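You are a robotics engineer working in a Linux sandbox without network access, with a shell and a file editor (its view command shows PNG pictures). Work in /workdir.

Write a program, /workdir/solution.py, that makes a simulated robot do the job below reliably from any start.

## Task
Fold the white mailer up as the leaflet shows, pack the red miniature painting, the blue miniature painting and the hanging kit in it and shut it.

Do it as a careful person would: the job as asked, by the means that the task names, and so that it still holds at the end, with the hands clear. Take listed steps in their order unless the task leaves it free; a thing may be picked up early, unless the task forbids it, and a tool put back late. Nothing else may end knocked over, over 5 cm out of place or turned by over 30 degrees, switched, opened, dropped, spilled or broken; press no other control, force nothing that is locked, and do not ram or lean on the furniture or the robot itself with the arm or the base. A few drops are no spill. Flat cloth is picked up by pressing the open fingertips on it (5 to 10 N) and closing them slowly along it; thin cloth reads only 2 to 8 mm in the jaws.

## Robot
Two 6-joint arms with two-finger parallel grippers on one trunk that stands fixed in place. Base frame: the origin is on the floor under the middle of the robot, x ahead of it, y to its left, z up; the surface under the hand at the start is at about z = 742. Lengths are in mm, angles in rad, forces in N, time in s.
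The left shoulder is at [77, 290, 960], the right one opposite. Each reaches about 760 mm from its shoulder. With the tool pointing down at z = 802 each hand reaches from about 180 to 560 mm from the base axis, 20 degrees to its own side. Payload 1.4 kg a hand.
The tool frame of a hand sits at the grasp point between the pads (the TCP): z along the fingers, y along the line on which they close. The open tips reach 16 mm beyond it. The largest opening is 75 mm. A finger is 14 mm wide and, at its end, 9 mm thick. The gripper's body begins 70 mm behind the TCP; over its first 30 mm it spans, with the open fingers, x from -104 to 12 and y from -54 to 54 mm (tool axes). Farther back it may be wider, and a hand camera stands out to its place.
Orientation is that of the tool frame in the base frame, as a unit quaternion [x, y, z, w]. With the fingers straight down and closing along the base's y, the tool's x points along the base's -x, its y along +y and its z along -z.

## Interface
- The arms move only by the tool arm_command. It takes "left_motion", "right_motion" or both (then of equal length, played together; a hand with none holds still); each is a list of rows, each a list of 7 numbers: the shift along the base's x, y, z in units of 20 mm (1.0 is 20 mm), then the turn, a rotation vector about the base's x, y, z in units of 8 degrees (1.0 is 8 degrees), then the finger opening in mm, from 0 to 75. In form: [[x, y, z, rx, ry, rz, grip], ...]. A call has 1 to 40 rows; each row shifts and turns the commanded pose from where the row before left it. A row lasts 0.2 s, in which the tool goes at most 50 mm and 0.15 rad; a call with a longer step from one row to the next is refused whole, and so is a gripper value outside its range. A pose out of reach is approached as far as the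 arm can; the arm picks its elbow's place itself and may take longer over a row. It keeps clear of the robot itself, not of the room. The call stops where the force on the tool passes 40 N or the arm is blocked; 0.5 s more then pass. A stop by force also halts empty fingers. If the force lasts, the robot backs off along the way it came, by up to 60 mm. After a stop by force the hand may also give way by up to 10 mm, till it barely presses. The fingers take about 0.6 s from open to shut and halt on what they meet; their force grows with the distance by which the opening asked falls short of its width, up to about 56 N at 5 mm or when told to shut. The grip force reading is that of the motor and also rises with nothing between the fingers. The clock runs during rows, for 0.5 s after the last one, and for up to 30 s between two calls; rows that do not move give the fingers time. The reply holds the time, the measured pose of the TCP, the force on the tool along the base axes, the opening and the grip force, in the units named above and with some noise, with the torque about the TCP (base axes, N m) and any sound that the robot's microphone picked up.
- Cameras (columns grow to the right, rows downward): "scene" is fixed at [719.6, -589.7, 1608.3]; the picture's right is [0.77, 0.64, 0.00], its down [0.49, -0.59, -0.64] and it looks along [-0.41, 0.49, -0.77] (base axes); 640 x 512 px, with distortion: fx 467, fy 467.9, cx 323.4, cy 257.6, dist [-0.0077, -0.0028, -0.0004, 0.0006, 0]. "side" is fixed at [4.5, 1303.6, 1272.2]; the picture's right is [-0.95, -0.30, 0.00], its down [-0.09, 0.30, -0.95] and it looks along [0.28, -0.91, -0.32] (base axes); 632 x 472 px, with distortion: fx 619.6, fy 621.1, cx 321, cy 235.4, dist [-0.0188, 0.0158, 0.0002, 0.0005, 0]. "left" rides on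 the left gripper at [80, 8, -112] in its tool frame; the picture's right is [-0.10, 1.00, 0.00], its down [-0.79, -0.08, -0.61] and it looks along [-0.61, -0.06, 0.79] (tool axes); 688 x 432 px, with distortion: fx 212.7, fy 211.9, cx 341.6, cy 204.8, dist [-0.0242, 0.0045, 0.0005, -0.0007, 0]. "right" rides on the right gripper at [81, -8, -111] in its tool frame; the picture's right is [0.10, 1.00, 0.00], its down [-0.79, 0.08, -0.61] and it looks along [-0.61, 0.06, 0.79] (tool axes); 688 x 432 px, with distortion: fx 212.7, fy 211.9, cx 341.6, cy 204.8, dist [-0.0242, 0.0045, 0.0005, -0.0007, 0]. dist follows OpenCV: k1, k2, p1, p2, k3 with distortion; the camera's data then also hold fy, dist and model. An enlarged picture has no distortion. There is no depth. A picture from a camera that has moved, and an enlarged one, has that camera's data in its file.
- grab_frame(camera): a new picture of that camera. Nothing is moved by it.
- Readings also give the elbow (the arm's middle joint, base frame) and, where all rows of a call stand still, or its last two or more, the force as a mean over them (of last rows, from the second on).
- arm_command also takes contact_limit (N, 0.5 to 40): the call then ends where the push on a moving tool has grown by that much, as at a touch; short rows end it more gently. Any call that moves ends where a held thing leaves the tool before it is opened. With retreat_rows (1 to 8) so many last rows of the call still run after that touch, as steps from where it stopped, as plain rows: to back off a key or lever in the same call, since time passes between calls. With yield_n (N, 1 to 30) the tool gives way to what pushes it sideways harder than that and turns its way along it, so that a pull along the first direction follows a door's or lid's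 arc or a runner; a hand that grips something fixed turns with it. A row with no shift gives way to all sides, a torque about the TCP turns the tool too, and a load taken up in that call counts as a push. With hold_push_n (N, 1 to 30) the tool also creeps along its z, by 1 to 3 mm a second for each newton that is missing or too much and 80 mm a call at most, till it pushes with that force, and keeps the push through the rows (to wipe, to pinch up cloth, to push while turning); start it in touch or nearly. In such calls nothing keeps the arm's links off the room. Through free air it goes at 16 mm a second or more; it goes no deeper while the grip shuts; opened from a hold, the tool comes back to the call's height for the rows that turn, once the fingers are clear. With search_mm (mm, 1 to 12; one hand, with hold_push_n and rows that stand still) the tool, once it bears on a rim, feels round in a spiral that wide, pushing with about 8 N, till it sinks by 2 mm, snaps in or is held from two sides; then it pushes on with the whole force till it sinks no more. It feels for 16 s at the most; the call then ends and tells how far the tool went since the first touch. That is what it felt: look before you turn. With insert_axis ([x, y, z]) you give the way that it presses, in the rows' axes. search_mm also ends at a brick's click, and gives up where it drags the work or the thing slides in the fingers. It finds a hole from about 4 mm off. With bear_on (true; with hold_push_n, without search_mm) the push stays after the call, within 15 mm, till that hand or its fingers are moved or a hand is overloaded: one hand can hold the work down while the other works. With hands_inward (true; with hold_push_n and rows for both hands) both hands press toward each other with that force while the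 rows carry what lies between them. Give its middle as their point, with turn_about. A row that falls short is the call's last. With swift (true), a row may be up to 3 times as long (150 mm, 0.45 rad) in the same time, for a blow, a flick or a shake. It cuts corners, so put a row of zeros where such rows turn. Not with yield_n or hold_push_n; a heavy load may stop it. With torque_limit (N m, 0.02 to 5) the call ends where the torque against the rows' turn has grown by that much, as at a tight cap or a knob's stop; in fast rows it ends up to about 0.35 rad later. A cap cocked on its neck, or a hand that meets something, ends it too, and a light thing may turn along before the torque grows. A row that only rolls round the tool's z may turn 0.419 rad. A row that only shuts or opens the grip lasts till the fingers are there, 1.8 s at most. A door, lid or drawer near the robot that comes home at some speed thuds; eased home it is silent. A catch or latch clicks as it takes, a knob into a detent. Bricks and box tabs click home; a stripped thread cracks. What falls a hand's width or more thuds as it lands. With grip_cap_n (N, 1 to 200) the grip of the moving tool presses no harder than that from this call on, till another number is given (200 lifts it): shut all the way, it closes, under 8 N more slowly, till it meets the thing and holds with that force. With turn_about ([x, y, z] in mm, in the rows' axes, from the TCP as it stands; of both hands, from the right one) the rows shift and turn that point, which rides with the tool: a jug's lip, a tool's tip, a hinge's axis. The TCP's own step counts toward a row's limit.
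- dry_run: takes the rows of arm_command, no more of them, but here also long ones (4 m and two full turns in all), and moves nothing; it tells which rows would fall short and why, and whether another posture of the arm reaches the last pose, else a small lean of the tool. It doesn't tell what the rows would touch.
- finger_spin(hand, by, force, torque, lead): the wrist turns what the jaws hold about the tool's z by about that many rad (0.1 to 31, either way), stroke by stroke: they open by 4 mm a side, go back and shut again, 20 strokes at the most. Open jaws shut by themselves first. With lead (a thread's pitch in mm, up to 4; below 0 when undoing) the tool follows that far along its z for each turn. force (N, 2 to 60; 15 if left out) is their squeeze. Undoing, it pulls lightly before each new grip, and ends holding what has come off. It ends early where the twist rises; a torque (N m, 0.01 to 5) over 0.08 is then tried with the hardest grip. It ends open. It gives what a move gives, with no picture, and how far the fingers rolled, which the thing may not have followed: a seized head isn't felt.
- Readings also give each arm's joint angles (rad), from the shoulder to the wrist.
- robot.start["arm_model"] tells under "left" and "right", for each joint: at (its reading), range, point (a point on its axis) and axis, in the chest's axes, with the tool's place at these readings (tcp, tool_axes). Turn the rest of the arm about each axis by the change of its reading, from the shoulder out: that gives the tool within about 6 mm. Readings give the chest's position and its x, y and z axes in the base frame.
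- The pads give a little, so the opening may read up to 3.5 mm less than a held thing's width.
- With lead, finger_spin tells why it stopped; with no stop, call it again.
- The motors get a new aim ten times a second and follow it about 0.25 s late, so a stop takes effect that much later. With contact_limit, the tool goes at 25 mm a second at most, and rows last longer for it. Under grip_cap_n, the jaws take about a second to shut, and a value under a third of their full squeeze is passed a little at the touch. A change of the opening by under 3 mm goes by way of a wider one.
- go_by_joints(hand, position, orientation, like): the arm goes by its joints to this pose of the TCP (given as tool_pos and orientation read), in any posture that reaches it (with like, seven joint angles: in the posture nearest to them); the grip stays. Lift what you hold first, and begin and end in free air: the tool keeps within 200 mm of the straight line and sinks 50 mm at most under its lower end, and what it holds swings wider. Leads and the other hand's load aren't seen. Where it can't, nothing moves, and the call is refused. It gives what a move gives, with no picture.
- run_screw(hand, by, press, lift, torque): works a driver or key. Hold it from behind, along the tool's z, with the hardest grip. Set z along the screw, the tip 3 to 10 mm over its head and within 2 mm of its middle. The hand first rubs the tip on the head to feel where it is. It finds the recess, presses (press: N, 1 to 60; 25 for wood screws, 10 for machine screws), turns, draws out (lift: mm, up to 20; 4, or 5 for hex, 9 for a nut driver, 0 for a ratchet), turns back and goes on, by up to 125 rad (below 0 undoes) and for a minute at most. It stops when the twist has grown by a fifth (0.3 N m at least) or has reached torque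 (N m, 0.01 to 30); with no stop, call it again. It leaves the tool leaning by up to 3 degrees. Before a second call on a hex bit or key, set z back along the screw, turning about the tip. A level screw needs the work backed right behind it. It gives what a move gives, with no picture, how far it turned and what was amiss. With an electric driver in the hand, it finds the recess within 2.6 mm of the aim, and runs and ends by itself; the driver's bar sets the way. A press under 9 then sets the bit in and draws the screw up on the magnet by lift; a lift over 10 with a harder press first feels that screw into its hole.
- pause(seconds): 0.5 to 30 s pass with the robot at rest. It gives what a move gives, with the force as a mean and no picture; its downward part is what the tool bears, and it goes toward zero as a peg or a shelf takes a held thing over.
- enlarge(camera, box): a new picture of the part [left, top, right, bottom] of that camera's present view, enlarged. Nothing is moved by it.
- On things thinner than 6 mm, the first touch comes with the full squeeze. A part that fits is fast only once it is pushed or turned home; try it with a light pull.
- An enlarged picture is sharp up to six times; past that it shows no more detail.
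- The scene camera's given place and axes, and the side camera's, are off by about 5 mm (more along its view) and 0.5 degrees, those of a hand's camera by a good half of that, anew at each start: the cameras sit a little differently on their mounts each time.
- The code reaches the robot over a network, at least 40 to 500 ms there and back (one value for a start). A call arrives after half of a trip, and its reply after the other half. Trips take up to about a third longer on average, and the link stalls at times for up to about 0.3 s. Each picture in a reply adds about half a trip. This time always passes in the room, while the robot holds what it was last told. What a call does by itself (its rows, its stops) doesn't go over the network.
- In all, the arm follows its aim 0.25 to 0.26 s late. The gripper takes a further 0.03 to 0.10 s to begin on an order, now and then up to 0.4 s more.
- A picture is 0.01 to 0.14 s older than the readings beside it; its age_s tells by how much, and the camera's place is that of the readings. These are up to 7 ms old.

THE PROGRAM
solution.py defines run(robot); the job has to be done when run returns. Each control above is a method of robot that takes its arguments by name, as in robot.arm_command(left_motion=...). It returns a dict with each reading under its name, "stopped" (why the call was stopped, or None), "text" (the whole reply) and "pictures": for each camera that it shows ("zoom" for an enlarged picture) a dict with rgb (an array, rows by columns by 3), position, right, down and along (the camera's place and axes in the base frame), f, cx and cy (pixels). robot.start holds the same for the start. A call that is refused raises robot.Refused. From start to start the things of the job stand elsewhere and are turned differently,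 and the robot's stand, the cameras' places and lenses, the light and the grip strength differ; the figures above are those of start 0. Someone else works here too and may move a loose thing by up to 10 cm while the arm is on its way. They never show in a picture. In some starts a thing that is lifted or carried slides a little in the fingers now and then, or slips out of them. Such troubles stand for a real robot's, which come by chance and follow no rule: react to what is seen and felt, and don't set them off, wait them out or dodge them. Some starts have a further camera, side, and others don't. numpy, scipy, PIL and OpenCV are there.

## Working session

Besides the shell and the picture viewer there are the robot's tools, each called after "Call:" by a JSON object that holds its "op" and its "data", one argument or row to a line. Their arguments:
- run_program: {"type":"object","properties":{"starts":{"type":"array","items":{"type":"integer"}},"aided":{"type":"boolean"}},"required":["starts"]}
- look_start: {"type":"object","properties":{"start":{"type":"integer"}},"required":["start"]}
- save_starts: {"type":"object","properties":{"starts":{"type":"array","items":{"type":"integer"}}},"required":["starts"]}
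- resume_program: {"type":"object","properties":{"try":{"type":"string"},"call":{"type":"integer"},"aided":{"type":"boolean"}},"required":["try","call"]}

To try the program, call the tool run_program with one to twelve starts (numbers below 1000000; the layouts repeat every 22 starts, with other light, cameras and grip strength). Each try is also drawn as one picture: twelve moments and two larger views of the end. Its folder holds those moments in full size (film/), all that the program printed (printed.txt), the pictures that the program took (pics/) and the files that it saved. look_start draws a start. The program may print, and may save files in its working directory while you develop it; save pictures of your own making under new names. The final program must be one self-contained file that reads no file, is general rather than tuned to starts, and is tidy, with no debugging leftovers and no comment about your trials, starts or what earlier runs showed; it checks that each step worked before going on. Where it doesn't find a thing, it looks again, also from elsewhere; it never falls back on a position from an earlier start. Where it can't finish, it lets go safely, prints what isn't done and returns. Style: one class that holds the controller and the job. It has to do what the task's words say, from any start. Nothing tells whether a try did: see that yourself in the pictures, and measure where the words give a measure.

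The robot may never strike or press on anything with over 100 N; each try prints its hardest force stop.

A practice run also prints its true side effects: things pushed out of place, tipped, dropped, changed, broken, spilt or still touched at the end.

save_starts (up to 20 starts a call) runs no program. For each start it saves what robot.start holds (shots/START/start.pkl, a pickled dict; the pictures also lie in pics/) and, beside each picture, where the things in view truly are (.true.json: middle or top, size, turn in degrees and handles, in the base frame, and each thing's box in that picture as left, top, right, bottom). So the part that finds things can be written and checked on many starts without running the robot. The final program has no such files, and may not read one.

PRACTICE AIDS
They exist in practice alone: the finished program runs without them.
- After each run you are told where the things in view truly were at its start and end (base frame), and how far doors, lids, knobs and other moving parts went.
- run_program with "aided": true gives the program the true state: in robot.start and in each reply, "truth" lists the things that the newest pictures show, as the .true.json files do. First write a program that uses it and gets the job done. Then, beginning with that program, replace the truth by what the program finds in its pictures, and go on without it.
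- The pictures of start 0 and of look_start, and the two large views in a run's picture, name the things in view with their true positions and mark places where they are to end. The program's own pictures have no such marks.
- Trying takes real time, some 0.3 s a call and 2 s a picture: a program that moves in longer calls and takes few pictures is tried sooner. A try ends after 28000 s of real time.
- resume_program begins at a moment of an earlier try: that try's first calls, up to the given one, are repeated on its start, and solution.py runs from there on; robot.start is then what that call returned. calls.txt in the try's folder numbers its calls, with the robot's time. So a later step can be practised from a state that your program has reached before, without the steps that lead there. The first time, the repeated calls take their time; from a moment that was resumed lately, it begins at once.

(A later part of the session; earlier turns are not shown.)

```bash
cd /workdir; cat src/e_fold.py
```

```text
    # ------------------------------------------------------------ folding

    @staticmethod
    def sided(hand, x, y, heading=0.0):
        """A frame on the table, written for the right hand and mirrored for the left."""
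        return flat(SIGN[hand] * x, y, SIGN[hand] * heading)

    def press(self, hand, goal, frame, push, opening=None, across=0.0):
        """Comes down on a pose from just above it, then builds up a downward push without sliding."""
        self.move({hand: (up(12) @ goal, opening)}, frame, settle=2)
        self.move({hand: [up(-6) @ goal] * 3}, frame, step=7)
        self.move({hand: Stop(goal, None, (0, 0, -push), across)}, frame, step=8)

    def standing(self, hand, point, lean, pitch, roll):
        """The pose at which shut fingertips stand on a point of the mailer's upper face."""
        x, y, _ = carry(self.box, (*point, 0))
        goal = self.aim(hand, (SIGN[hand] * x, y, CARD), lean, pitch, roll)
        return up(np.abs(goal[2, :2]) @ (6, PAD)) @ goal

    def hold(self, hand, goal, push=18):
        """Pins the mailer to the table."""
        self.travel({hand: (pose(np.eye(3), (0, 0, 40)) @ goal @ up(-60), 0)})
        self.press(hand, goal, np.eye(4), push)

    def unhold(self, hand, goal):
        self.move({hand: [goal, up(12) @ goal, up(40) @ goal @ up(-70)]})

    def card(self, bend, names=PANELS):
        """Panels at the given angles as a hull."""
        poses, parts = self.panel_poses({**self.bend, **bend}), {}
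        for name in names:
            rim = self.rim(name, 8)[0]
            rings = [rim.mean(0) + share * (rim[::skip] - rim.mean(0)) for share, skip in ((1, 1), (.7, 2), (.35, 4))]
            parts[name] = carry(self.box @ poses[name], np.concatenate(rings)), CARD / 2
        return parts

    @staticmethod
    def on_side(outer, rolled, along, off):
        """(x, z) of a point on the right side's inner wall, `off` from its outer face."""
        whole = outer + rolled
        return (np.array([93.5, CARD / 2]) + polar(73, outer) + polar(6.5, outer + rolled / 2)
                + polar(along, whole) + polar(off, whole - 90))

    def finger(self, hand, place, push, lean, pitch, roll):
        """A stop with the inner edge of the shut fingertips at (x, z), pushing with a force in that plane."""
        across = -PAD * np.sign(np.cos(np.radians(roll)))
        return Stop(self.aim(hand, (place[0], 0, place[1]), lean, pitch, roll, across), 0,
                    (SIGN[hand] * push[0], 0, push[1]), across)

    def behind(self, hand, angle, normal, axial, *stance):
        """A stop with the fingers behind the edge of a wall whose crease is the frame's y axis."""
        place = polar(WALL, angle) + polar(CARD / 2, angle - 90) + (0, CARD / 2) - polar(18, max(90, angle))
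        return self.finger(hand, place, polar(normal, angle + 90) - polar(axial, angle), *stance)

    def flick(self, hand, frame, edge, path, force, *stance):
        """Bends a flat panel up by pressing the fingers against its edge and lifting it by friction."""
        def at(place, push=(0, 0), lean=-3):
            return self.finger(hand, place, push, lean, *stance)

        self.move({hand: [at((edge + 8, 40)), at((edge + 8, 8))]}, frame, settle=1)
        self.move({hand: at((edge + 8, -4))}, frame, step=5)
        self.move({hand: [at((edge, -1), (-force - 2, -4)), at((edge, -1), (-force, -4))]}, frame, step=12)
        self.move({hand: [at((edge, 10), (-force, 0))] + [at(*stop) for stop in path]}, frame, step=6)

    def on_front(self, hand, lean, pitch, roll, radius=42, tilt=0, push=(0, 0)):
        """A stop with the front wall between the jaws and the floor tilted up about its back crease."""
        x, z = polar(113, tilt) + polar(radius, 90 - lean)
        goal = flat(0, 56.5, -90 * SIGN[hand]) @ self.aim(hand, (x, 0, z), lean, pitch, roll)
        return Stop(goal, None, (0, -push[0], push[1]))

    def behind_back(self, angle, lean, normal, axial):
        """A stop with the left fingertips behind the back wall, just below the lid's crease."""
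        stop = self.finger('left', polar(62, angle) + polar(CARD / 2, angle - 90) + (0, CARD / 2),
                           polar(normal, angle + 90) - polar(axial, angle), lean, 10, 0)
        frame = flat(0, 56.5, -90)
        return stop._replace(pose=frame @ stop.pose, push=frame[:3, :3] @ stop.push)

    def plan_front(self):
        """Chooses which hand lifts the front wall, and how both hands stand for it."""
        swept = [self.card({'front': angle}, ('front', 'left front ear', 'right front ear')) for angle in (60, 90, 120)]
        lifts, plans = [], []
        for hand, pitch, roll, side in itertools.product(HANDS, (-8, -20, 5, 20), (0, 180), (1, -1)):
            frames = [self.box @ flat(side * x, -56.5, -90 * SIGN[hand]) for x in (-26, 60)]
            poses = [frames[stage] @ self.finger(hand, place, (0, 0), lean, pitch, roll).pose for stage, place, lean in
                     ((0, (81, 5), -3), (0, (25, 55), 5), (1, (85, 10), 8), (1, (-38, 48), 15))]
            room = min(30, *(self.margin(hand, goal) for goal in poses)) - abs(pitch + 5) / 5
            lifts.append((room, hand, frames, (pitch, roll), side, poses[1::2]))
        for room, hand, frames, stance, side, poses in sorted(lifts, key=lambda lift: -lift[0])[:6]:
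            lifters = [self.hull(hand, goal, 0) for goal in poses]
            for lean, pitch, roll in itertools.product((55, 40, 20), (0, 25, -20), (0, 45)):
                goal = self.standing(OTHER[hand], (-42 * side, 22), lean, pitch, roll)
                holder = self.hull(OTHER[hand], goal, 0)
                if all(lifters) and holder:
                    gaps = [(self.gap(holder, lifter) - 45) / 2 for lifter in lifters]
                    gaps += [2 * self.gap(holder, card) for card in swept]
                    plans.append((min(room, self.margin(OTHER[hand], goal), *gaps), hand, frames, stance, goal))
        return max(plans, key=lambda plan: plan[0])

    def raise_front(self):
        """Lifts the front wall off the table and creases it, so that the mailer can be held by it."""
        room, hand, frames, stance, holder = self.plan_front()

        def at(x, z, lean):
            return self.finger(hand, (x, z), (0, 0), lean, *stance)

        self.note('plan', room, hand, stance)
        self.hold(OTHER[hand], holder, 24)
        self.travel({hand: at(WALL + 8, 60, -3)}, frames[0])
        self.flick(hand, frames[0], WALL, [(polar(WALL, angle), polar(normal, angle + 90) - polar(6, angle), lean)
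                                           for angle, normal, lean in ((25, 1.7, 0), (52, 2.7, 5))], 6.5, *stance)
        self.note('flicked')
        self.move({hand: [at(66, 38, 5), at(85, 25, 8)]}, frames[0], step=15)
        self.move({hand: [at(85, 25, 8), at(82, 8, 8)]}, frames[1], step=20)
        self.move({hand: [self.behind(hand, *stop, *stance) for stop in (
            (22, 0, 3, 8), (45, 2.4, 3, 10), (70, 3.4, 1, 12), (95, 5, 1, 15), (108, 6, 2, 15))]}, frames[1], step=12)
        self.note('stroked')
        self.move({hand: [self.behind(hand, 85, 2, 0, 15, *stance), self.behind(hand, 50, 0, 0, 12, *stance),
                          at(60, 110, 8)]}, frames[1], step=20)
        self.unhold(OTHER[hand], holder)
        self.travel({hand: (self.rest_pose(hand), 75) for hand in HANDS})
        self.bend['front'] = 55

    def route(self, goal):
        """Poses of the mailer on its way to a goal: it first slides there, then turns."""
        start = unflat(self.box)
        count, turn = int(norm(goal[:2] - start[:2]) / 40) + 1, wrap(goal[2] - start[2])
        slide = np.linspace(start, (*goal[:2], start[2]), count + 1)
        return [flat(*place) for place in np.r_[slide, np.linspace(slide[-1], slide[-1] + (0, 0, turn),
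                                                                   int(abs(turn) / 6) + 2)[1:]]]

    def pinch_front(self, hand, pitch, roll):
        lean = np.clip(88 - self.bend['front'], 0, 30)
        self.travel({hand: (self.on_front(hand, lean, pitch, roll, 115).pose, 55)}, self.box)
        self.move({hand: self.on_front(hand, lean, pitch, roll)}, self.box, settle=1)
        return 1 < self.jaws(hand, 0) < 6

    def pull(self, hand, pitch, roll, route, lean):
        """Takes the mailer along a route by its front wall, lifted a little."""
        grip = self.on_front(hand, lean, pitch, roll).pose
        self.move({hand: [up(8) @ place @ grip for place in route + route[-1:]] + [route[-1] @ grip]}, step=25, turn=.1)
        self.box = route[-1]

    def release_front(self, hand, pitch, roll, lean):
        self.jaws(hand, 45)
        self.move({hand: self.on_front(hand, lean, pitch, roll, 115)}, self.box)

    def drag(self, goal, last, hands=HANDS[::-1]):
        """Brings the mailer to a goal in as many grips as it takes, and keeps the last grip."""
        for _ in range(5):
            route, lean = self.route(np.array(goal, float)), np.clip(88 - self.bend['front'], 0, 20)

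            def length(stance):
                return len(list(itertools.takewhile(lambda place: min(
                    self.margin(stance[0], place @ self.on_front(stance[0], lean, *stance[1:], radius).pose, 45)
                    for radius in (42, 115)) > 8, route)))

            stances = [last] + list(itertools.product(hands, (0, 15, -15, 30), (180, 0)))
            stance = last if length(last) == len(route) else max(stances, key=length)
            self.note('drag', stance, length(stance), len(route))
            if self.pinch_front(*stance):
                self.pull(*stance, route[:length(stance)], lean)
                if stance == last and length(last) == len(route):
                    return
            self.release_front(*stance, lean)
            self.travel({stance[0]: self.rest_pose(stance[0])})
            self.look()
        raise RuntimeError('the mailer could not be turned')

    def fold_back(self):
        """The right hand holds the front wall throughout; the lid points to the left."""
        crease = self.box @ flat(0, 56.5, -90)

        def tilted(tilt, lean, normal=0):
            return self.on_front('right', lean, 30, 0, 42, tilt, polar(normal, tilt + 90))

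        def left(x, z, lean, pitch=0):
            return self.aim('left', (x, 0, z), lean, pitch, 0, PAD)

        self.travel({'left': (left(60, 80, 48), 0)}, crease)
        self.press('left', left(32, 4, 52), crease, 15)
        self.move({'right': [tilted(30, 0, 1.5), tilted(60, -5, 2.5), tilted(85, -12, 4), tilted(100, -16, 4.5)]},
                  self.box, step=15, turn=.08)
        self.note('rolled')
        self.move({'right': [tilted(80, -8, 2), tilted(50, 0)]}, self.box, step=20, turn=.1)
        self.move({'left': [left(32, 8, 52), left(130, 45, 52), left(270, 60, 58, 10), left(280, 20, 58, 10)]},
                  crease, step=40)
        self.move({'right': [tilted(25, 0), tilted(0, 0), tilted(0, -5, -4)]}, self.box, step=20, turn=.1)
        self.note('down')
        self.move({'left': left(110, 20, 60, 10)}, crease, step=40)
        for *stop, lean, against in ((45, 60, 0, 0, -5, 0), (70, 58, 2, 1.5, -5, 1), (92, 50, 5, 3, -3, 3),
                                     (115, 40, 6, 3, 20, 2), (140, 30, 7, 2, 48, 0), (168, 25, 10, 0, 55, 0)):
            self.move({'left': self.behind_back(*stop),
                       'right': self.on_front('right', lean, 30, 0, push=(-against, -5))}, self.box, step=15, turn=.08)
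        self.note('over')
        self.call('pause', seconds=30)
        self.move({'left': [self.behind_back(*stop) for stop in ((140, 30, 3, 0), (110, 42, 1, 0), (80, 50, 0, 0))]
                   + [flat(0, 56.5, -90) @ left(45, 20, 50, 10)]}, self.box)
        self.note('back set')

    def fold_front(self):
        """The left fingertips stand on the table behind the back wall, so that the mailer cannot slide."""
        self.press('left', self.aim('left', (16, 0, 0), 50, 10, 0, PAD), self.box @ flat(0, 56.5, -90), 12)
        self.move({'right': [self.on_front('right', lean, 30, 0, push=(0, -push))
                             for lean, push in ((20, 3), (-22, 6), (10, 2))]}, self.box, step=15, turn=.1)
        self.release_front('right', 30, 0, 10)
        self.note('free')
        crease = self.box @ flat(25, -56.5, -90)
        self.move({'right': [(self.aim('right', (75, 0, z), 5, 15), 0) for z in (95, 40)]}, crease)
        for stop in ((60, 0, 0, 5), (78, 2.5, 2, 3), (97, 5, 3.5, 5), (120, 6, 3, 12), (145, 7, 2, 18), (168, 8.5, 1, 20)):
            self.move({'right': self.behind('right', *stop, 15, 0)}, crease, step=12, turn=.08)
        self.note('over')
        self.call('pause', seconds=30)
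        self.move({'right': [self.behind('right', *stop, 15, 0) for stop in ((140, 3, 0, 18), (110, 1, 0, 12), (80, 0, 0, 5))]
                   + [self.aim('right', (30, 0, 120), 5, 15)]}, crease)
        self.note('front set')
        self.move({'left': [self.box @ flat(0, 56.5, -90) @ self.aim('left', (x, 0, z), 50, 10, 0, PAD)
                            for x, z in ((16, 0), (30, 15), (120, 80))]})
        self.travel({hand: (self.rest_pose(hand), 75) for hand in HANDS})

    def touch(self, hand, point, normal, push, lean, pitch=0.0, roll=0.0):
        """A stop with the shut fingertips on a face with this normal, pushing into it; written for the right hand."""
        axes = self.aim('right', (0, 0, 0), lean, pitch, roll)[:3, :2]
        middle = point + axes @ (np.clip(3 * normal @ axes, -1, 1) * (6, PAD))
        return Stop(self.aim(hand, middle, lean, pitch, roll), 0, -push * normal * (SIGN[hand], 1, 1))

    def on_panel(self, hand, name, bend, x, y, off, push, *stance):
        """A stop on a panel's outer face, at a point of the flat blank; written for the right hand."""
        bend = {**self.bend, **{key.replace(hand, 'right'): self.bend[key] for key in PANELS if hand in key}, **bend}
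        motion = self.panel_poses(bend)[name]
        return self.touch(hand, carry(motion, (x, y, -CARD / 2 - off)), -motion[:3, 2], push, *stance)

    def fold_ear(self, hand, wall):
        """Swings an ear round by pushing low on it and a little upward, so that its wall hardly gives."""
        name, side = f'right {wall} ear', 1 if wall == 'back' else -1
        angles = (self.bend[f'{hand} {wall} ear'], 10, 30, 60, 90, 120, 145, 160)
        heights = (12, 14, 20, 26, 26, 22, 20, 20)
        stances = {'back': ((54, 0, 5), (51, 12, 0), (48, 27, -15), (35, 37, -20), (20, 43, -5), (8, 41, 0),
                            (2, 44, 0), (0, 45, 0)),
                   'front': ((36, 18, 105), (36, 22, 100), (39, 26, 85), (45, 24, 55), (47, 24, 45), (45, 18, 55),
                             (48, 5, 75), (47, -3, 80))}[wall]

        def at(step, off=0, force=1):
            stop = self.on_panel(hand, name, {name: angles[step]}, 131, side * (56.5 + heights[step]), off,
                                 force * (0.8 + angles[step] / 75), *stances[step])
            return stop._replace(push=stop.push + (0, 0, force * np.interp(angles[step], (0, 30, 90, 140), (0, 1, 1, 0))))

        first = at(0, 13, 0).pose
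        self.travel({hand: (up(25) @ first @ up(-80), 0)}, self.box)
        self.move({hand: first}, self.box, settle=1)
        for step in range(len(angles)):
            self.move({hand: at(step)}, self.box, step=12, turn=.1)
            if step > 1:
                self.note(f'ear {angles[step]:.0f}')
        self.call('pause', seconds=3)
        self.move({hand: [at(6, 0, .5), at(5, 0, 0), at(4, 6, 0), at(4, 14, 0).pose @ up(-90)]}, self.box, step=15)
        self.note('ear set')

    def grab_front(self, hand, x=55, angle=82, push=8):
        """Holds the mailer down by its front wall, near the hand's own end of it."""
        frame = self.box @ pose(spin('x', 90 - angle), (0, -56.5, CARD / 2))
        goal = frame @ self.aim(hand, (x, 0, 45), 35, 0, 90)
        self.travel({hand: (up(60) @ goal, 60)})
        self.move({hand: goal}, settle=2)
        self.jaws(hand, 0)
        self.move({hand: Stop(goal, None, (0, 0, -push))}, step=8)
        return goal

    def let_go(self, hand, goal):
        self.move({hand: [goal, (goal, 50), (goal, 50), (goal, 50), up(70) @ goal]})

    def squeeze_ear(self, hand):
        """Swings a front ear round with the far finger of the open jaws, then squeezes it against its wall."""
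        def at(angle, force, off=0, height=35):
            x, y = (90, -56.5 - height * np.tan(np.radians(8))) + polar(40, angle) + polar(CARD / 2 + off, angle - 90)
            push = polar(force, angle + 90)
            across = 37.5 + PAD * (1 + np.cos(np.radians(angle))) / 2
            goal = self.aim(hand, (x, y, height), 45, 0, 90, across, -6 * np.sin(np.radians(angle)))
            return Stop(goal, 75, (SIGN[hand] * push[0], push[1], 0), across)

        start = self.bend[f'{hand} front ear']
        self.travel({hand: at(start, 0, 18, 110)}, self.box)
        self.move({hand: at(start, 0, 18)}, self.box, settle=1)
        for stop in ((start, 0), (35, 1.4), (70, 2.2), (100, 2.6), (130, 3)):
            self.move({hand: at(*stop)}, self.box, step=12)
            self.note(f'ear {stop[0]:.0f}')
        self.move({hand: [(self.aim(hand, (x, y, 35), 45, 8, 90), opening)
                          for x, y, opening in ((58, -60, 60), (55, -60, 40), (55, -60, 20))]}, self.box, step=8)
        self.jaws(hand, 0, 15)
        self.note('squeezed')
        self.move({hand: [(self.aim(hand, (55, -60, z), 45, 8, 90), 75) for z in (35, 35, 35, 35, 110)]}, self.box)
        self.note('ear set')

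    def fold_side(self, hand):
        """Curls the side strip up, rolls it over the ears and squeezes it until its tabs are home."""
        def at(x, z, lean, opening=0, push=(0, 0), edge=PAD):
            across = -opening / 2 - edge
            return Stop(self.aim(hand, (x, -5, z), lean, 28, 0, across), opening,
                        (SIGN[hand] * push[0], 0, push[1]), across)

        def on(outer, rolled, along, force, lean, opening=0, drag=0):
            edge = np.interp(outer + rolled, (160, 200), (PAD, 0))
            push = polar(force, outer + rolled + 90) + polar(drag, outer + rolled)
            return at(*self.on_side(outer, rolled, along, CARD / 2), lean, opening, push, edge)

        self.travel({hand: at(252, 60, 0)}, self.box)
        self.flick(hand, self.box, 244, [((236, 16), (-4, .5), -2), ((222, 34), (-2.5, .5), 0),
                                         ((198, 52), (-1.7, .3), 6), ((165, 66), (-1.7, 0), 10)], 6.5, 28, 0)
        self.note('flicked')
        self.move({hand: [at(200, 55, 15), at(235, 45, 25), at(228, 22, 38)]}, self.box, step=15)
        self.note('under')
        for stop in ((5, 48, 16, 1, 45), (22, 48, 16, 1.8, 35), (45, 48, 16, 2.2, 20), (70, 50, 16, 2.6, 8, 20),
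                     (90, 55, 16, 4, 0, 45, 1), (91, 75, 18, 6, 0, 45, 2), (91, 95, 24, 6, 0, 50, 3),
                     (90, 120, 32, 6, 0, 50, 3), (88, 145, 36, 5, 0, 44, 3)):
            self.move({hand: on(*stop)}, self.box, step=12)
            self.note(f'side {stop[:2]}')
        for opening in (30, 20, 12, 0):
            self.move({hand: [(self.aim(hand, (90, -5, 35), 0, 28), opening)] * 2}, self.box, step=8)
            self.note(f'shut {opening}')
        self.move({hand: [(self.aim(hand, (90, -5, z), 0, 28), 50) for z in (35, 35, 35, 110)]}, self.box)
        self.note('side done')

    def nudge_back(self, hand):
        """Draws the back wall upright by its lid's wing."""
        def at(angle, off=0, push=0, x=122):
            return self.on_panel(hand, 'right wing', {'back': angle}, x, 196, off, push, 50, 8, 0)

        start = self.bend['back']
        self.travel({hand: at(start, 25, 0, 185)}, self.box)
        self.move({hand: [at(start, 25), at(start), at(85, 0, .5), at(93, 0, .7)]}, self.box, step=15)
        self.note('nudged')
        self.move({hand: [at(80)]}, self.box, step=5)
        self.move({hand: [at(80, 5), at(80, 5, 0, 190)]}, self.box, step=20)
        self.note('nudge done')
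```

```bash
cd /workdir; cat src/c_eye.py src/d_cal.py src/e_goods.py
```

```text
    # ------------------------------------------------------------ pictures

    def picture(self, camera):
        view = dict(self.call('grab_frame', camera=camera)['pictures'][camera], camera=camera)
        turn = Rotation.from_matrix(np.array([view['right'], view['down'], view['along']]).T).as_matrix()
        view['pose'] = inv(ROOM) @ pose(turn, view['position'])
        if camera in HANDS:
            view['joints'], view['mount'] = self.read_joints(camera), inv(self.read_pose(camera)) @ view['pose']
            view['pose'] = self.camera_pose(view, self.errors[camera])
        view['colour'] = view['rgb'].astype(np.float32)
        return view

    def camera_pose(self, view, errors):
        mount = view['mount'] @ pose(rot(np.radians(errors[18:21])), errors[21:24])
        return self.true_pose(view['camera'], view['joints'], errors) @ mount

    @staticmethod
    def project(view, points, camera=None):
        """Pixels of points; those behind the lens or far out of its field land far off the picture."""
        camera = view['pose'] if camera is None else camera
        local = (np.asarray(points, float) - camera[:3, 3]) @ camera[:3, :3]
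        depth = np.maximum(local[..., 2], 1e-3)
        x, y = np.clip(local[..., 0] / depth, -50, 50), np.clip(local[..., 1] / depth, -50, 50)
        k1, k2, p1, p2, k3 = view.get('dist', (0, 0, 0, 0, 0))
        r2 = np.minimum(x * x + y * y, 5)
        gain = 1 + r2 * (k1 + r2 * (k2 + r2 * k3))
        x, y = x * gain + 2 * p1 * x * y + p2 * (r2 + 2 * x * x), y * gain + p1 * (r2 + 2 * y * y) + 2 * p2 * x * y
        return np.stack([view['f'] * x + view['cx'], view.get('fy', view['f']) * y + view['cy']], -1)

    @staticmethod
    def sample(view, pixels):
        """Colours at pixels; black off the picture."""
        where = [pixels[..., 1], pixels[..., 0]]
        return np.stack([map_coordinates(view['colour'][..., band], where, order=1) for band in range(3)], -1)

    @staticmethod
    def warmth(colour):
        return (colour[..., 0] - colour[..., 2]) / (colour.sum(-1) + 10)

    def is_wood(self, colour):
        return (self.warmth(colour) > 0.095) & (colour[..., 0] > 45)

    def is_card(self, colour):
        return (np.abs(self.warmth(colour)) < 0.085) & (colour[..., 2] > 85)

    # ------------------------------------------------------------ the mailer's shape

    @staticmethod
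    def panel_poses(bend):
        """For each panel, the motion that takes it from the flat blank's middle plane to its place."""
        poses = {}
        for name, (parent, point, axis, _) in PANELS.items():
            turn, point = rot(np.radians(bend[name]) * np.r_[axis, 0.]), np.r_[point, 0.]
            above = poses[parent] if parent else pose(np.eye(3), (0, 0, CARD / 2))
            poses[name] = above @ pose(turn, point - turn @ point)
        return poses

    @staticmethod
    def rim(name, spacing):
        """Points along a panel's outline, and the outline's direction at each."""
        outline = np.array(PANELS[name][3], float)
        points, directions = [], []
        for start, end in zip(outline, np.roll(outline, -1, 0)):
            length = norm(end - start)
            count = max(1, int(length / spacing)) if length > 5 else 0
            points += [np.r_[start + (end - start) * (index + .5) / count, 0] for index in range(count)]
            directions += [np.r_[end - start, 0] / length] * count
        return np.array(points), np.array(directions)

    def silhouette(self, view, box, bend, camera=None):
        """Where the mailer's outline shows in a view: panel, point on it, pixel and outward direction."""
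        poses = {name: box @ motion for name, motion in self.panel_poses(bend).items()}
        eye = (view['pose'] if camera is None else camera)[:3, 3]
        size = np.array(view['rgb'].shape[1::-1])
        cover, found = np.zeros(size[::-1], np.uint8), []
        for name, motion in poses.items():
            points, directions = self.rim(name, 4)
            pixels = self.project(view, carry(motion, points), camera)
            along = self.project(view, carry(motion, points + directions), camera) - pixels
            outward = np.c_[-along[:, 1], along[:, 0]] / (norm(along, axis=1)[:, None] + 1e-9)
            outward *= np.sign(carry(inv(motion), eye)[2])
            rise = self.project(view, carry(motion, points + (0, 0, 1)), camera) - pixels
            points[:, 2] = np.sign((rise * outward).sum(1)) * CARD / 2
            pixels = self.project(view, carry(motion, points), camera)
            cv2.fillPoly(cover, [np.round(pixels).astype(np.int32)], 1)
            found.append((np.full(len(points), name, object), points, pixels, outward))
        names, points, pixels, outward = map(np.concatenate, zip(*found))
        keep = ((pixels > 6) & (pixels < size - 7)).all(1)
        for distance in (3, 5):
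            beyond = np.clip(np.round(pixels + distance * outward).astype(int), 0, size - 1)
            keep &= cover[beyond[:, 1], beyond[:, 0]] == 0
        return names[keep], points[keep], pixels[keep], outward[keep]

    def edges(self, view, pixels, outward, reach):
        """Seeks the step from card to table along each direction; tells where it was found and how far off."""
        offsets = np.arange(-reach - 4, reach + 4.01, 0.5)
        colour = self.sample(view, pixels[:, None] + offsets[None, :, None] * outward[:, None])
        step = colour[:, 6:-10, 2] - colour[:, 10:-6, 2]
        fitting = (self.warmth(colour[:, 2:-14]) < 0.08) & self.is_wood(colour[:, 16:])
        score = np.where(fitting, step / (1 + (offsets[8:-8] / reach) ** 2), 0)
        rows, best = np.arange(len(pixels)), score.argmax(1)
        found = (score[rows, best] > 14) & (best > 0) & (best < score.shape[1] - 1)
        best = np.clip(best, 1, score.shape[1] - 2)
        before, peak, after = (step[rows, best + index] for index in (-1, 0, 1))
        fine = np.clip((before - after) / (2 * (before - 2 * peak + after) - 1e-6), -1, 1)
        return found, offsets[8:-8][best] + fine / 2

    def search_blank(self, views):
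        """The flat blank's rough pose, and how well it matches (0 to 1)."""
        cell = 5
        xs, ys = np.arange(-700, 701, cell), np.arange(50, 901, cell)
        grid = np.stack(np.meshgrid(xs, ys, [CARD]), -1)[:, :, 0]
        colours = [self.sample(view, self.project(view, grid)) for view in views]
        votes = sum(self.is_card(colour).astype(float) - self.is_wood(colour) for colour in colours)
        votes = np.clip(votes, -1, 1)
        matches = []
        for heading in range(-180, 180, 4):
            shape = np.zeros((141, 141), np.uint8)
            for *_, outline in PANELS.values():
                corners = np.array(outline) @ spin('z', heading)[:2, :2].T / cell + 70
                cv2.fillPoly(shape, [np.round(corners).astype(np.int32)], 1)
            border = cv2.dilate(shape, np.ones((13, 13))) - shape
            score = fftconvolve(votes, (shape / shape.sum() - border / border.sum())[::-1, ::-1], 'same') / 2
            row, column = np.unravel_index(score.argmax(), score.shape)
            matches.append((score[row, column], xs[column], ys[row], heading))
        score, *place = max(matches)
        return flat(*place), score

    def fit_camera(self, view):
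        """The camera's pose in the frame of the flat blank, with a weight matrix; None if the fit is poor."""
        camera = inv(self.box) @ view['pose']
        for reach in (28, 16, 8, 4, 3):
            names, points, pixels, outward = self.silhouette(view, np.eye(4), self.bend, camera)
            found, offsets = self.edges(view, pixels, outward, reach)
            found &= ~np.isin(names, LID_PANELS)
            if found.sum() < 60:
                return None
            points, outward = points[found] + (0, 0, CARD / 2), outward[found]
            seen = pixels[found] + offsets[found, None] * outward

            def misses(change):
                moved = camera @ pose(rot(change[:3] / 200), change[3:])
                return ((self.project(view, points, moved) - seen) * outward).sum(1)

            change, left, weight = refine(misses, np.zeros(6), 5, reach / 6)
            camera = camera @ pose(rot(change[:3] / 200), change[3:])
        if np.median(np.abs(left)) > 0.4:
            return None
        spread = inv(weight) + np.diag([.3, .3, .3, .4, .4, .4]) ** 2
        return camera, inv(np.linalg.cholesky(spread))

    def fit_errors(self, sightings):
        """Fits the errors of both arms and the blank's pose to the camera poses that the blank revealed."""
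        expected = np.repeat([1.5, .6, .7, 4, .3, 2.5], [6, 6, 3, 3, 3, 3])

        def misses(guess):
            errors, box = dict(zip(HANDS, guess[3:].reshape(2, 24))), flat(*guess[:3])
            parts = [errors[hand] / expected for hand in HANDS]
            for view, camera, weight in sightings:
                gap = inv(box @ camera) @ self.camera_pose(view, errors[view['camera']])
                parts.append(weight @ np.r_[200 * unrot(gap), gap[:3, 3]])
            return np.concatenate(parts)

        guess = refine(misses, np.r_[unflat(self.box), self.errors['left'], self.errors['right']], 1, 1e3)[0]
        guess, left, _ = refine(misses, guess, 3, 3)
        self.box, self.errors = flat(*guess[:3]), dict(zip(HANDS, guess[3:].reshape(2, 24)))
        return norm(left[48:].reshape(-1, 6), axis=1)


    # ------------------------------------------------------------ finding the goods

    def spot(self, view, name, base=0.0):
        """One of the goods as a view shows it, lying at a height: its pose and the fit's miss; None if unseen."""
        hue, saturation, value = np.moveaxis(cv2.cvtColor(view['rgb'], cv2.COLOR_RGB2HSV_FULL).astype(float), -1, 0)
        size, (middle, spread, vivid) = GOODS[name]
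        mask = (np.abs(wrap(hue * 360 / 256 - middle)) < spread) & (saturation > vivid) & (value > 35)
        mask = cv2.morphologyEx(mask.astype(np.uint8), cv2.MORPH_CLOSE, np.ones((3, 3)))
        mask = cv2.morphologyEx(mask, cv2.MORPH_OPEN, np.ones((3, 3)))
        corners = np.array(list(itertools.product((-.5, .5), (-.5, .5), (0, 1)))) * size + (0, 0, base)
        directions, fits = polar(1, np.arange(0, 360, 10)), []
        for patch in sorted(cv2.findContours(mask, cv2.RETR_EXTERNAL, cv2.CHAIN_APPROX_SIMPLE)[0], key=cv2.contourArea)[-4:]:
            pixels = patch[:, 0].astype(float)
            ray = np.r_[((pixels.min(0) + pixels.max(0)) / 2 - (view['cx'], view['cy'])) / view['f'], 1]
            depth = (base + 8 - view['pose'][2, 3]) / (view['pose'][2, :3] @ ray)
            x, y, _ = carry(view['pose'], ray * depth)
            if depth < 0 or abs(x) > 640 or not 150 < y < 720 or cv2.contourArea(patch) * (depth / view['f']) ** 2 < 700:
                continue
            extent = (pixels @ directions).max(0) + 0.5

            def misses(guess):
                return (self.project(view, carry(flat(*guess), corners)) @ directions).max(0) - extent

            for heading in (0, 45, 90, 135):
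                place, left, _ = refine(misses, (x, y, heading), 8, 1.5)
                fits.append((np.abs(left).mean() * depth / view['f'], *place))
        if not fits or min(fits)[0] > 12:
            return None
        return flat(*min(fits)[1:]), min(fits)[0]
    # ------------------------------------------------------------ getting ready

    def rest_pose(self, hand):
        return self.aim(hand, (290, 330, 205), 0, 0, 20)

    def calibrate(self):
        """Finds the flat blank, then learns the errors of arms and cameras by viewing it from many sides."""
        for hand in HANDS:
            self.anchor(hand)
        self.move({hand: (self.rest_pose(hand), 75) for hand in HANDS})
        views = [self.picture(camera) for camera in (*HANDS, 'scene')]
        self.box, match = self.search_blank(views)
        if match < 0.4:
            raise RuntimeError('the flat mailer is not to be seen')
        stands = [((170, 400, 150), 0, 0, 90), ((100, 410, 110), 35, 10, 90), ((130, 460, 120), 10, 30, 45),
                  ((240, 380, 110), -25, 15, 20), ((130, 340, 100), 10, 0, -30), ((90, 330, 90), 45, 0, 0),
                  ((150, 280, 120), 5, -28, 85), ((130, 330, 150), 0, -12, 30)]
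        sightings, views = [], views[:2]
        for count, stand in enumerate([None] + stands):
            if stand:
                self.move({hand: self.aim(hand, *stand) for hand in HANDS})
                for hand in HANDS:
                    wanted = self.motor_joints(hand, self.aim(hand, *stand))[0]
                    self.droop[hand] += np.clip(wanted - self.read_joints(hand), -.015, .015) / count
                views = [self.picture(hand) for hand in HANDS]
            fits = [(view, self.fit_camera(view)) for view in views]
            sightings += [(view, *fit) for view, fit in fits if fit]
            if sightings:
                left = self.fit_errors(sightings)
        self.note('calibrated', len(sightings), left, *map(np.degrees,self.droop.values()), unflat(self.box))

    def note(self, *words):
        pass


    # ------------------------------------------------------------ handling the goods

    def over(self, hand, place, height):
        """The hand upright over one of the goods, with its jaws across the short side."""
        x, y, heading = unflat(place)
        roll = wrap(SIGN[hand] * heading + 90 - 45, 180) + 45
        return max((self.aim(hand, (SIGN[hand] * x, y, height), 0, pitch, roll + turn)
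                    for pitch in (0, -10, 10) for turn in (0, -180, 180)),
                   key=lambda goal: min(self.margin(hand, goal, 75), self.margin(hand, up(70) @ goal, 75), 20))

    def seek(self, names):
        """Finds goods on the table, from more and more viewpoints."""
        missing = list(names)
        for stand in (None, ((400, 380, 230), -10, 0, 0), ((200, 380, 230), 10, 15, 45), ((420, 330, 200), 0, -15, 90)):
            if stand:
                self.travel({hand: (self.aim(hand, *stand), 75) for hand in HANDS})
            views = [self.picture(camera) for camera in (*HANDS, 'scene')]
            for name in missing[:]:
                fits = [fit for fit in (self.spot(view, name) for view in views) if fit and fit[1] < 6]
                if fits:
                    self.goods[name] = min(fits, key=lambda fit: fit[1])[0]
                    missing.remove(name)
            if not missing:
                return
        raise RuntimeError(f'the {missing[0]} is not to be seen')

    def pick(self, name):
        """Picks up one of the goods and tells which hand has it."""
        for _ in range(6):
            place = self.goods[name]
            hand = 'left' if place[0, 3] < 0 else 'right'
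            self.travel({hand: (self.over(hand, place, 95), 75)})
            fit = self.spot(self.picture(hand), name)
            if not fit or fit[1] > 4:
                self.travel({hand: self.rest_pose(hand)})
                self.seek([name])
                continue
            self.goods[name] = fit[0]
            self.note('spotted', name, unflat(fit[0]), fit[1])
            if norm((fit[0] - place)[:3, 3]) > 25:
                continue
            goal = self.over(hand, fit[0], 3)
            self.move({hand: up(30) @ goal}, settle=1)
            self.move({hand: goal}, step=12)
            self.jaws(hand, 0, 25)
            self.move({hand: up(20) @ goal}, step=12)
            if self.holds(hand, name):
                return hand
            self.move({hand: [goal, (goal, 75), (goal, 75), (goal, 75), up(95) @ goal]}, step=15)
        raise RuntimeError(f'the {name} could not be picked up')

    def holds(self, hand, name):
        return abs(self.reading[f'{hand}_width'] + 1.5 - GOODS[name][0][1]) < 5

    def clear_table(self):
        """Puts aside those goods that lie where the mailer is going to be turned and folded."""
        spots = {'left': [(x, y) for x in (-400, -510) for y in (350, 470)], 'right': [(535, 350), (535, 470)]}
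        for _ in range(7):
            self.seek(GOODS)
            near = [name for name, place in self.goods.items() if -340 < place[0, 3] < 500]
            if not near:
                return
            hand = self.pick(near[0])
            others = np.array([place[:2, 3] for name, place in self.goods.items() if name != near[0]])
            spot = max(spots[hand], key=lambda spot: min(norm(others - spot, axis=1).min(), 110))
            goal = self.over(hand, flat(*spot, 90 + SIGN[hand] * 20), 4)
            self.move({hand: up(30) @ self.where(hand)})
            self.travel({hand: up(50) @ goal})
            self.move({hand: goal}, step=15)
            self.jaws(hand, 75)
            self.move({hand: up(100) @ goal})
            self.travel({hand: self.rest_pose(hand)})
        raise RuntimeError('the table could not be cleared for folding')
```

```bash
cd /workdir; cat dev/h.py dev/dry.py dev/mk.py; echo ---; cat w; echo ---; cat v; ls runs | tail -5; ls runs/056*/ ; cat dev/pl.py dev/view.py
```

```text
import sys,os,glob,pickle,subprocess
sys.path.insert(0,'/workdir/dev')
from sol import *
np.set_printoptions(precision=1,suppress=True,linewidth=170)
NAMES={'front wall':'front','back wall':'back','lid flap':'flap','tuck flap':'flap','lid':'lid'}
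def pname(n):
    n=n.replace('white mailer','').strip()
    return NAMES.get(n,n.replace('outer wall','outer').replace('inner wall','inner').replace('wall top','top').replace('lid wing','wing'))
def sh(n): return {'front':'F','back':'B','lid':'L','flap':'T'}.get(n,''.join(w[0] for w in n.split()))
def room(t): return inv(ROOM)@pose(spin('z',t['yaw']),[*t['centre'][:2],742])
class Dev(Packer):
    KEEP=('robot','out','pics','marks')
    def __init__(s,robot,resume=None):
        s.out=open('log.txt','w',buffering=1);sys.stdout=s.out;s.pics=[];s.marks={}
        if resume:
            run,name=resume;f=glob.glob(f'/workdir/runs/{run:03d}_*/marks.pkl' if isinstance(run,int) else f'/workdir/runs/{run}*/marks.pkl')[0]
            s.marks=pickle.load(open(f,'rb'));s.__dict__.update(pickle.loads(s.marks[name]));s.robot=robot
            if not isinstance(s.adrift,set): s.adrift=set(HANDS)
            old=dict(s.reading);s.reading.update({k:v for k,v in robot.start.items() if k!='pictures'})
            print('resumed',name,s.n,[norm(np.subtract(old[h+'_tool_pos'],s.reading[h+'_tool_pos'])).round(1) for h in HANDS])
            s.marks={k:v for k,v in s.marks.items() if pickle.loads(v)['n']<=s.n}
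        else:
            super().__init__(robot);s.cams=list(robot.start['pictures']);s.n=0;s.tb=None;s.tang={}
    def mark(s,name):
        s.marks[name]=pickle.dumps({k:v for k,v in s.__dict__.items() if k not in s.KEEP});print(f'== {name} call {s.n} t={s.reading["time"]}')
        pickle.dump(s.marks,open('marks.pkl','wb'))
    def call(s,control,**a):
        r=super().call(control,**a);s.n+=1;s.last=r if control!='grab_frame' else None
        extra=[l for l in r.get('text','').split('\n') if any(w in l for w in('sound','short by','hear','click','thud'))]
        if r.get('stopped') or extra: print('   !!',s.n,r.get('stopped'),extra)
        if r.get('truth'):
            t=r['truth'];s.seen={pname(x['name']):x['now'] for x in t if 'now' in x};s.tang.update(s.seen)
            for x in t:
                if x['name']=='white mailer': s.tb=room(x);s.tilt=x['tilt']
            s.things={x['name']:x for x in t}
        return r
    def picture(s,camera,tag=''):
        v=super().picture(camera)
        s.pics.append(dict({k:x for k,x in v.items() if k!='colour'},tag=tag or getattr(s,'tag',''),tb=s.tb,tang=dict(s.tang),seen=getattr(s,'seen',{}),things=getattr(s,'things',{}),box=s.box,bend=dict(s.bend),hands={h:(s.where(h),s.reading[h+'_width']) for h in HANDS}))
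        return v
    def note(s,*w):
        if len(w)==1 and isinstance(w[0],str):
            if getattr(s,'REP',1): s.rep(w[0])
            return s.see(w[0],**getattr(s,'K',dict(X=(0,0,60),size=560)))
        if len(w)==2 and isinstance(w[1],str) and w[1] in HANDS: return s.rep(w[0],[w[1]])
        print('  ',*[round(x,2) if isinstance(x,float) else x for x in w])
    def zoom(s,cam='scene',X=(40,0,50),size=400,tag=''):
        if not hasattr(s,'fixed'): s.fixed={}
        if cam not in s.fixed: s.fixed[cam]={k:x for k,x in Packer.picture(s,cam).items() if k not in('colour',)}
        p=s.fixed[cam];X=carry(s.box,X);u=s.project(p,X);w=size*p['f']/norm(X-p['pose'][:3,3])/2
        H,W=p['rgb'].shape[:2];h=w*H/W;u=np.clip(u,[w,h],[W-w,H-h])
        r=s.call('enlarge',camera=cam,box=[int(b) for b in(u[0]-w,u[1]-h,u[0]+w,u[1]+h)])
        s.pics.append(dict(rgb=list(r['pictures'].values())[0]['rgb'],tag=tag,camera=cam+'z'));s.tr(tag)
    def tr(s,tag=''):
        if s.tb is None: return
        print(f'    #{len(s.pics)-1} {tag}',*[f'{sh(k)}={v:.0f}'+('' if k in s.seen else '?') for k,v in s.tang.items() if abs(v)>=1],'| dM',unflat(inv(s.box)@getattr(s,'gauge',np.eye(4))@s.tb),f'tilt{s.tilt}' if s.tilt else '')
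    def see(s,tag='',cam='side',**k):
        if cam=='side' and 'side' not in getattr(s,'cams',['side']): cam='scene'
        if cam in('side','scene'): s.zoom(cam,tag=tag,**k)
        else: s.picture(cam,tag);s.tr(tag)
    def rep(s,tag='',hands=HANDS):
        o=[]
        for h in hands:
            P=inv(s.box)@s.where(h);R=(ROOM@s.box)[:3,:3].T
            o.append(f"{h[0]}:{carry(P,(0,0,16))} e{s.box[:3,:3].T@(s.read_pose(h)-s.command[h])[:3,3]} F{R@np.array(s.reading[h+'_ft_force'])} w{s.reading[h+'_width']}")
        print(f"[{s.reading['time']:.0f}] {tag}",*o)
    def sync(s,cam='scene'):
        if not hasattr(s,'gauge'): s.gauge=s.box@inv(s.tb);return
        s.box=s.gauge@s.tb;s.box=flat(*unflat(s.box))
    def look(s,*a,**k):
        s.see('look',size=560);s.sync();s.bend.update({k:v for k,v in s.tang.items() if k in s.bend})
    def save(s):
        pickle.dump(dict(pics=s.pics),open('data.pkl','wb'));s.out.flush()
def main(robot,job,resume=None,cls=Dev):
    d=cls(robot,resume)
    try: job(d)
    except Exception:
        import traceback;traceback.print_exc(file=d.out)
    finally: d.save()
"""offline check of solution.py's job"""
import sys; sys.path.insert(0,'/workdir/dev'); sys.path.insert(0,'/workdir')
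import h,os
from h import *
from pl import pdist
os.makedirs('/tmp/dry',exist_ok=True);os.chdir('/tmp/dry')
class R:
    start={}
def dry(cls):
  class Dry(cls):
    def __init__(s,robot,resume=None):
        out=sys.stdout;super().__init__(robot,resume);sys.stdout=s.out=out;s.T=0
    def play(s,stops,step=30,turn=.13,**o):
        rows={k:s.rows(k,p,step,turn) for k,p in stops.items()};worst={}
        n=max(map(len,rows.values()));s.T+=n*.2+.9
        for i in range(n):
            for k,p in rows.items():
                if i<len(p):
                    r=p[i];tw,sf=np.radians(r[3:6])*8@ROOM[:3,:3],20*np.array(r[:3])@ROOM[:3,:3]
                    s.command[k]=pose(rot(tw)@s.command[k][:3,:3],s.command[k][:3,3]+sf);s.grip[k]=r[6]
            if i%2 and i<n-1: continue
            H={k:s.hull(k,s.command[k],s.grip[k]) for k in HANDS};c={}
            for k in rows:
                if H[k] is None: c[k+' ik']=-99
                else:
                    c[k+' slab']=s.trunk_gap(H[k])-18
                    c[k+' leaflet']=min((np.hypot(np.maximum(0,p[:,0]+130),np.maximum(0,585+np.maximum(p[:,2],0)*.2-p[:,1]))-r).min() for p,r in H[k].values())-10
            if all(H.values()): c['arms']=s.gap(*H.values())-45
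            for k,v in c.items():
                if v<worst.get(k,(0,))[0]: worst[k]=(round(v),f'{i+1}/{n}')
        if worst:
            import traceback;print('  DRY',[f'{f.name}:{f.lineno}' for f in traceback.extract_stack() if f.name not in('<module>','main','play','move','run')][-3:],worst)
        for k in rows:
            P=ROOM@s.command[k];s.reading[k+'_tool_pos']=P[:3,3];s.reading[k+'_orientation']=Rotation.from_matrix(P[:3,:3]).as_quat()
            q=np.zeros(7);q[JOINTS]=s.inverse(k,s.command[k])[0];s.reading[k+'_joint angles']=q;s.reading[k+'_width']=max(2.6,s.grip[k])
        return True
    def call(s,*a,**k): return {'text':'','stopped':None}
    def see(s,*a,**k): pass
    rep=tr=sync=mark=save=picture=look=note=see
  return Dry
import solution
def main(robot,job,resume=None,cls=Dev):
    d=dry(cls)(robot,resume);d.DRY=True
    job(d);print('dry ok, seconds',round(d.T))
if __name__=='__main__':
    solution.main=main;solution.run(R())
import glob
src=''.join(open(f).read() for f in sorted(glob.glob('/workdir/src/*.py')))
open('/workdir/dev/sol.py','w').write(src)
---
#!/bin/bash
# compact log: w hand [pics cols width]
h=$1; shift
N=300 ./v "${1:-all}" ${2:-6} ${3:-280} | sed -E 's/ [a-zA-Z]+=-?[0-9]+\?//g' | if [ $h = r ]; then sed -E 's/l:\[.*w[0-9.]+ r:/r:/'; elif [ $h = l ]; then sed -E 's/ r:\[.*//'; elif [ $h = b ]; then cat; else grep -v '^\['; fi | tr -s ' ' | cut -c1-190
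---
#!/bin/bash
# usage: [R=run] [K=lastK] v [pics] [cols] [w]
if [ -n "$K" ]; then for r in $(ls -d /workdir/runs/* | tail -$K); do echo $r; tail -${N:-30} $r/log.txt; done; exit; fi
if [ -n "$R" ]; then r=$(ls -d /workdir/runs/${R}* | head -1); else r=$(ls -d /workdir/runs/* | tail -1); fi; n=$(basename $r | cut -d_ -f1); echo $r
[ -z "$Q" ] && cat $r/log.txt | tail -${N:-80}
rm -f /tmp/v.png; python3 /workdir/dev/view.py $(basename $r) "${1:-all}" ${2:-4} ${3:-420}
052_start16
053_start16
054_start16
055_start16
056_start16
calls.txt
data.pkl
film
film.png
log.txt
marks.pkl
pics
printed.txt
solution.py
from t12 import *
from h import sh
P=Packer(Fake(0));aim=P.aim
def pdist(F,o,X):
    Y=(X-F[:3,3])@F[:3,:3];o=np.array(o,float);e=np.roll(o,-1,0)-o
    d=Y[:,None,:2]-o[None];t=np.clip((d*e).sum(2)/(e*e).sum(1),0,1)
    dd=np.linalg.norm(d-t[...,None]*e,axis=2).min(1)
    a=o[None];b=np.roll(o,-1,0)[None];y=Y[:,None,1];x=Y[:,None,0]
    cr=((a[...,1]>y)!=(b[...,1]>y))&(x<a[...,0]+(y-a[...,1])*(b[...,0]-a[...,0])/(b[...,1]-a[...,1]+1e-9))
    ins=cr.sum(1)%2==1
    return np.hypot(np.where(ins,0,dd),Y[:,2])-1.4
LONG={sh(k):k for k in PANELS}
def bends(a):
    b=dict.fromkeys(PANELS,0.)
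    for k,v in a.items():
        for kk in ([k] if k in LONG else ['l'+k,'r'+k]): b[LONG[kk]]=v
    return b
CY=385
def check(h,G,w,ang={},other=None,skip=(),M=None):
    M=flat(0,CY) if M is None else M;H=P.hull(h,M@G,w)
    if H is None:return {'ik':-1}
    q=P.inverse(h,M@G)[0];rg=P.chain[h]['range']
    F=P.panel_poses(bends(ang));out={'slab':P.trunk_gap(H)-18,'lim':np.degrees(np.minimum(q-rg[:,0],rg[:,1]-q).min()-.06)*3}
    H['fingers']=(carry(M@G,P.finger_points(w,4)),0)
    out['table']=min(p[:,2].min()-r for k,(p,r) in H.items() if k!='fingers')
    z=H['fingers'][0][:,2].min()
    if z<-2: out['tipz']=z
    for k in PANELS:
        if sh(k) in skip or abs(F[k][2,2]-1)<1e-6:continue
        d,j=min((pdist(M@F[k],PANELS[k][3],p).min()-r,j) for j,(p,r) in H.items());out[sh(k)+'/'+j[:3]]=d
    if other is not None:
        O=P.hull(OTHER[h],M@other[0],other[1]);out['oth']=-99 if O is None else P.gap(H,O)-15
    return out
def brief(c,lim=12): return ' '.join(f'{k}:{v:.0f}' for k,v in c.items() if v<lim) or 'ok'
def scan(f,a,b,ok=10):
    print('     '+''.join(f'{j:>10}' for j in b))
    for i in a:
        row=''
        for j in b:
            c=f(i,j);k=min(c,key=c.get);row+=f"{'.' if k=='ik' else 'ok' if c[k]>ok else k[:7]+str(round(c[k])):>10}"
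        print(f'{i:>5}'+row)
import sys; sys.path.insert(0,'/workdir/dev')
from lib import *
def load(run):
    import glob
    return pickle.load(open(glob.glob(f'/workdir/runs/{run}/data.pkl' if '_' in str(run) else f'/workdir/runs/{int(run):03d}_*/data.pkl')[0],'rb'))
def sheet(ims,cols=3,w=None,name='/tmp/v.png',labels=None):
    w=w or min(640,1920//cols);h=int(w*max(i.shape[0]/i.shape[1] for i in ims))
    rows=-(-len(ims)//cols);S=np.zeros((rows*h,cols*w,3),np.uint8)
    for k,im in enumerate(ims):
        im=cv2.resize(np.ascontiguousarray(im),(w,min(h,int(w*im.shape[0]/im.shape[1]))),interpolation=cv2.INTER_AREA)
        cv2.putText(im,str(labels[k] if labels else k),(4,16),0,0.55,(255,255,0),2)
        S[k//cols*h:k//cols*h+im.shape[0],k%cols*w:k%cols*w+w]=im
    cv2.imwrite(name,S[...,::-1])
if __name__=='__main__':
    D=load(sys.argv[1]);P=D['pics']
    idx=list(range(len(P)))
    if len(sys.argv)>2 and sys.argv[2]!='all':
        a=sys.argv[2]
        idx=eval('idx['+a+']') if ':' in a else ([int(x) for x in a.split(',')] if a[0] in '-0123456789' else [i for i in idx if a in P[i]['tag'] or a==P[i].get('cam',P[i].get('camera'))])
    idx=[i for i in idx if i<len(P)]
    cols=int(sys.argv[3]) if len(sys.argv)>3 else 3
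    sheet([P[i]['rgb'] for i in idx],cols,int(sys.argv[4]) if len(sys.argv)>4 else None,labels=[f"{i} {P[i]['tag']}" for i in idx])
```

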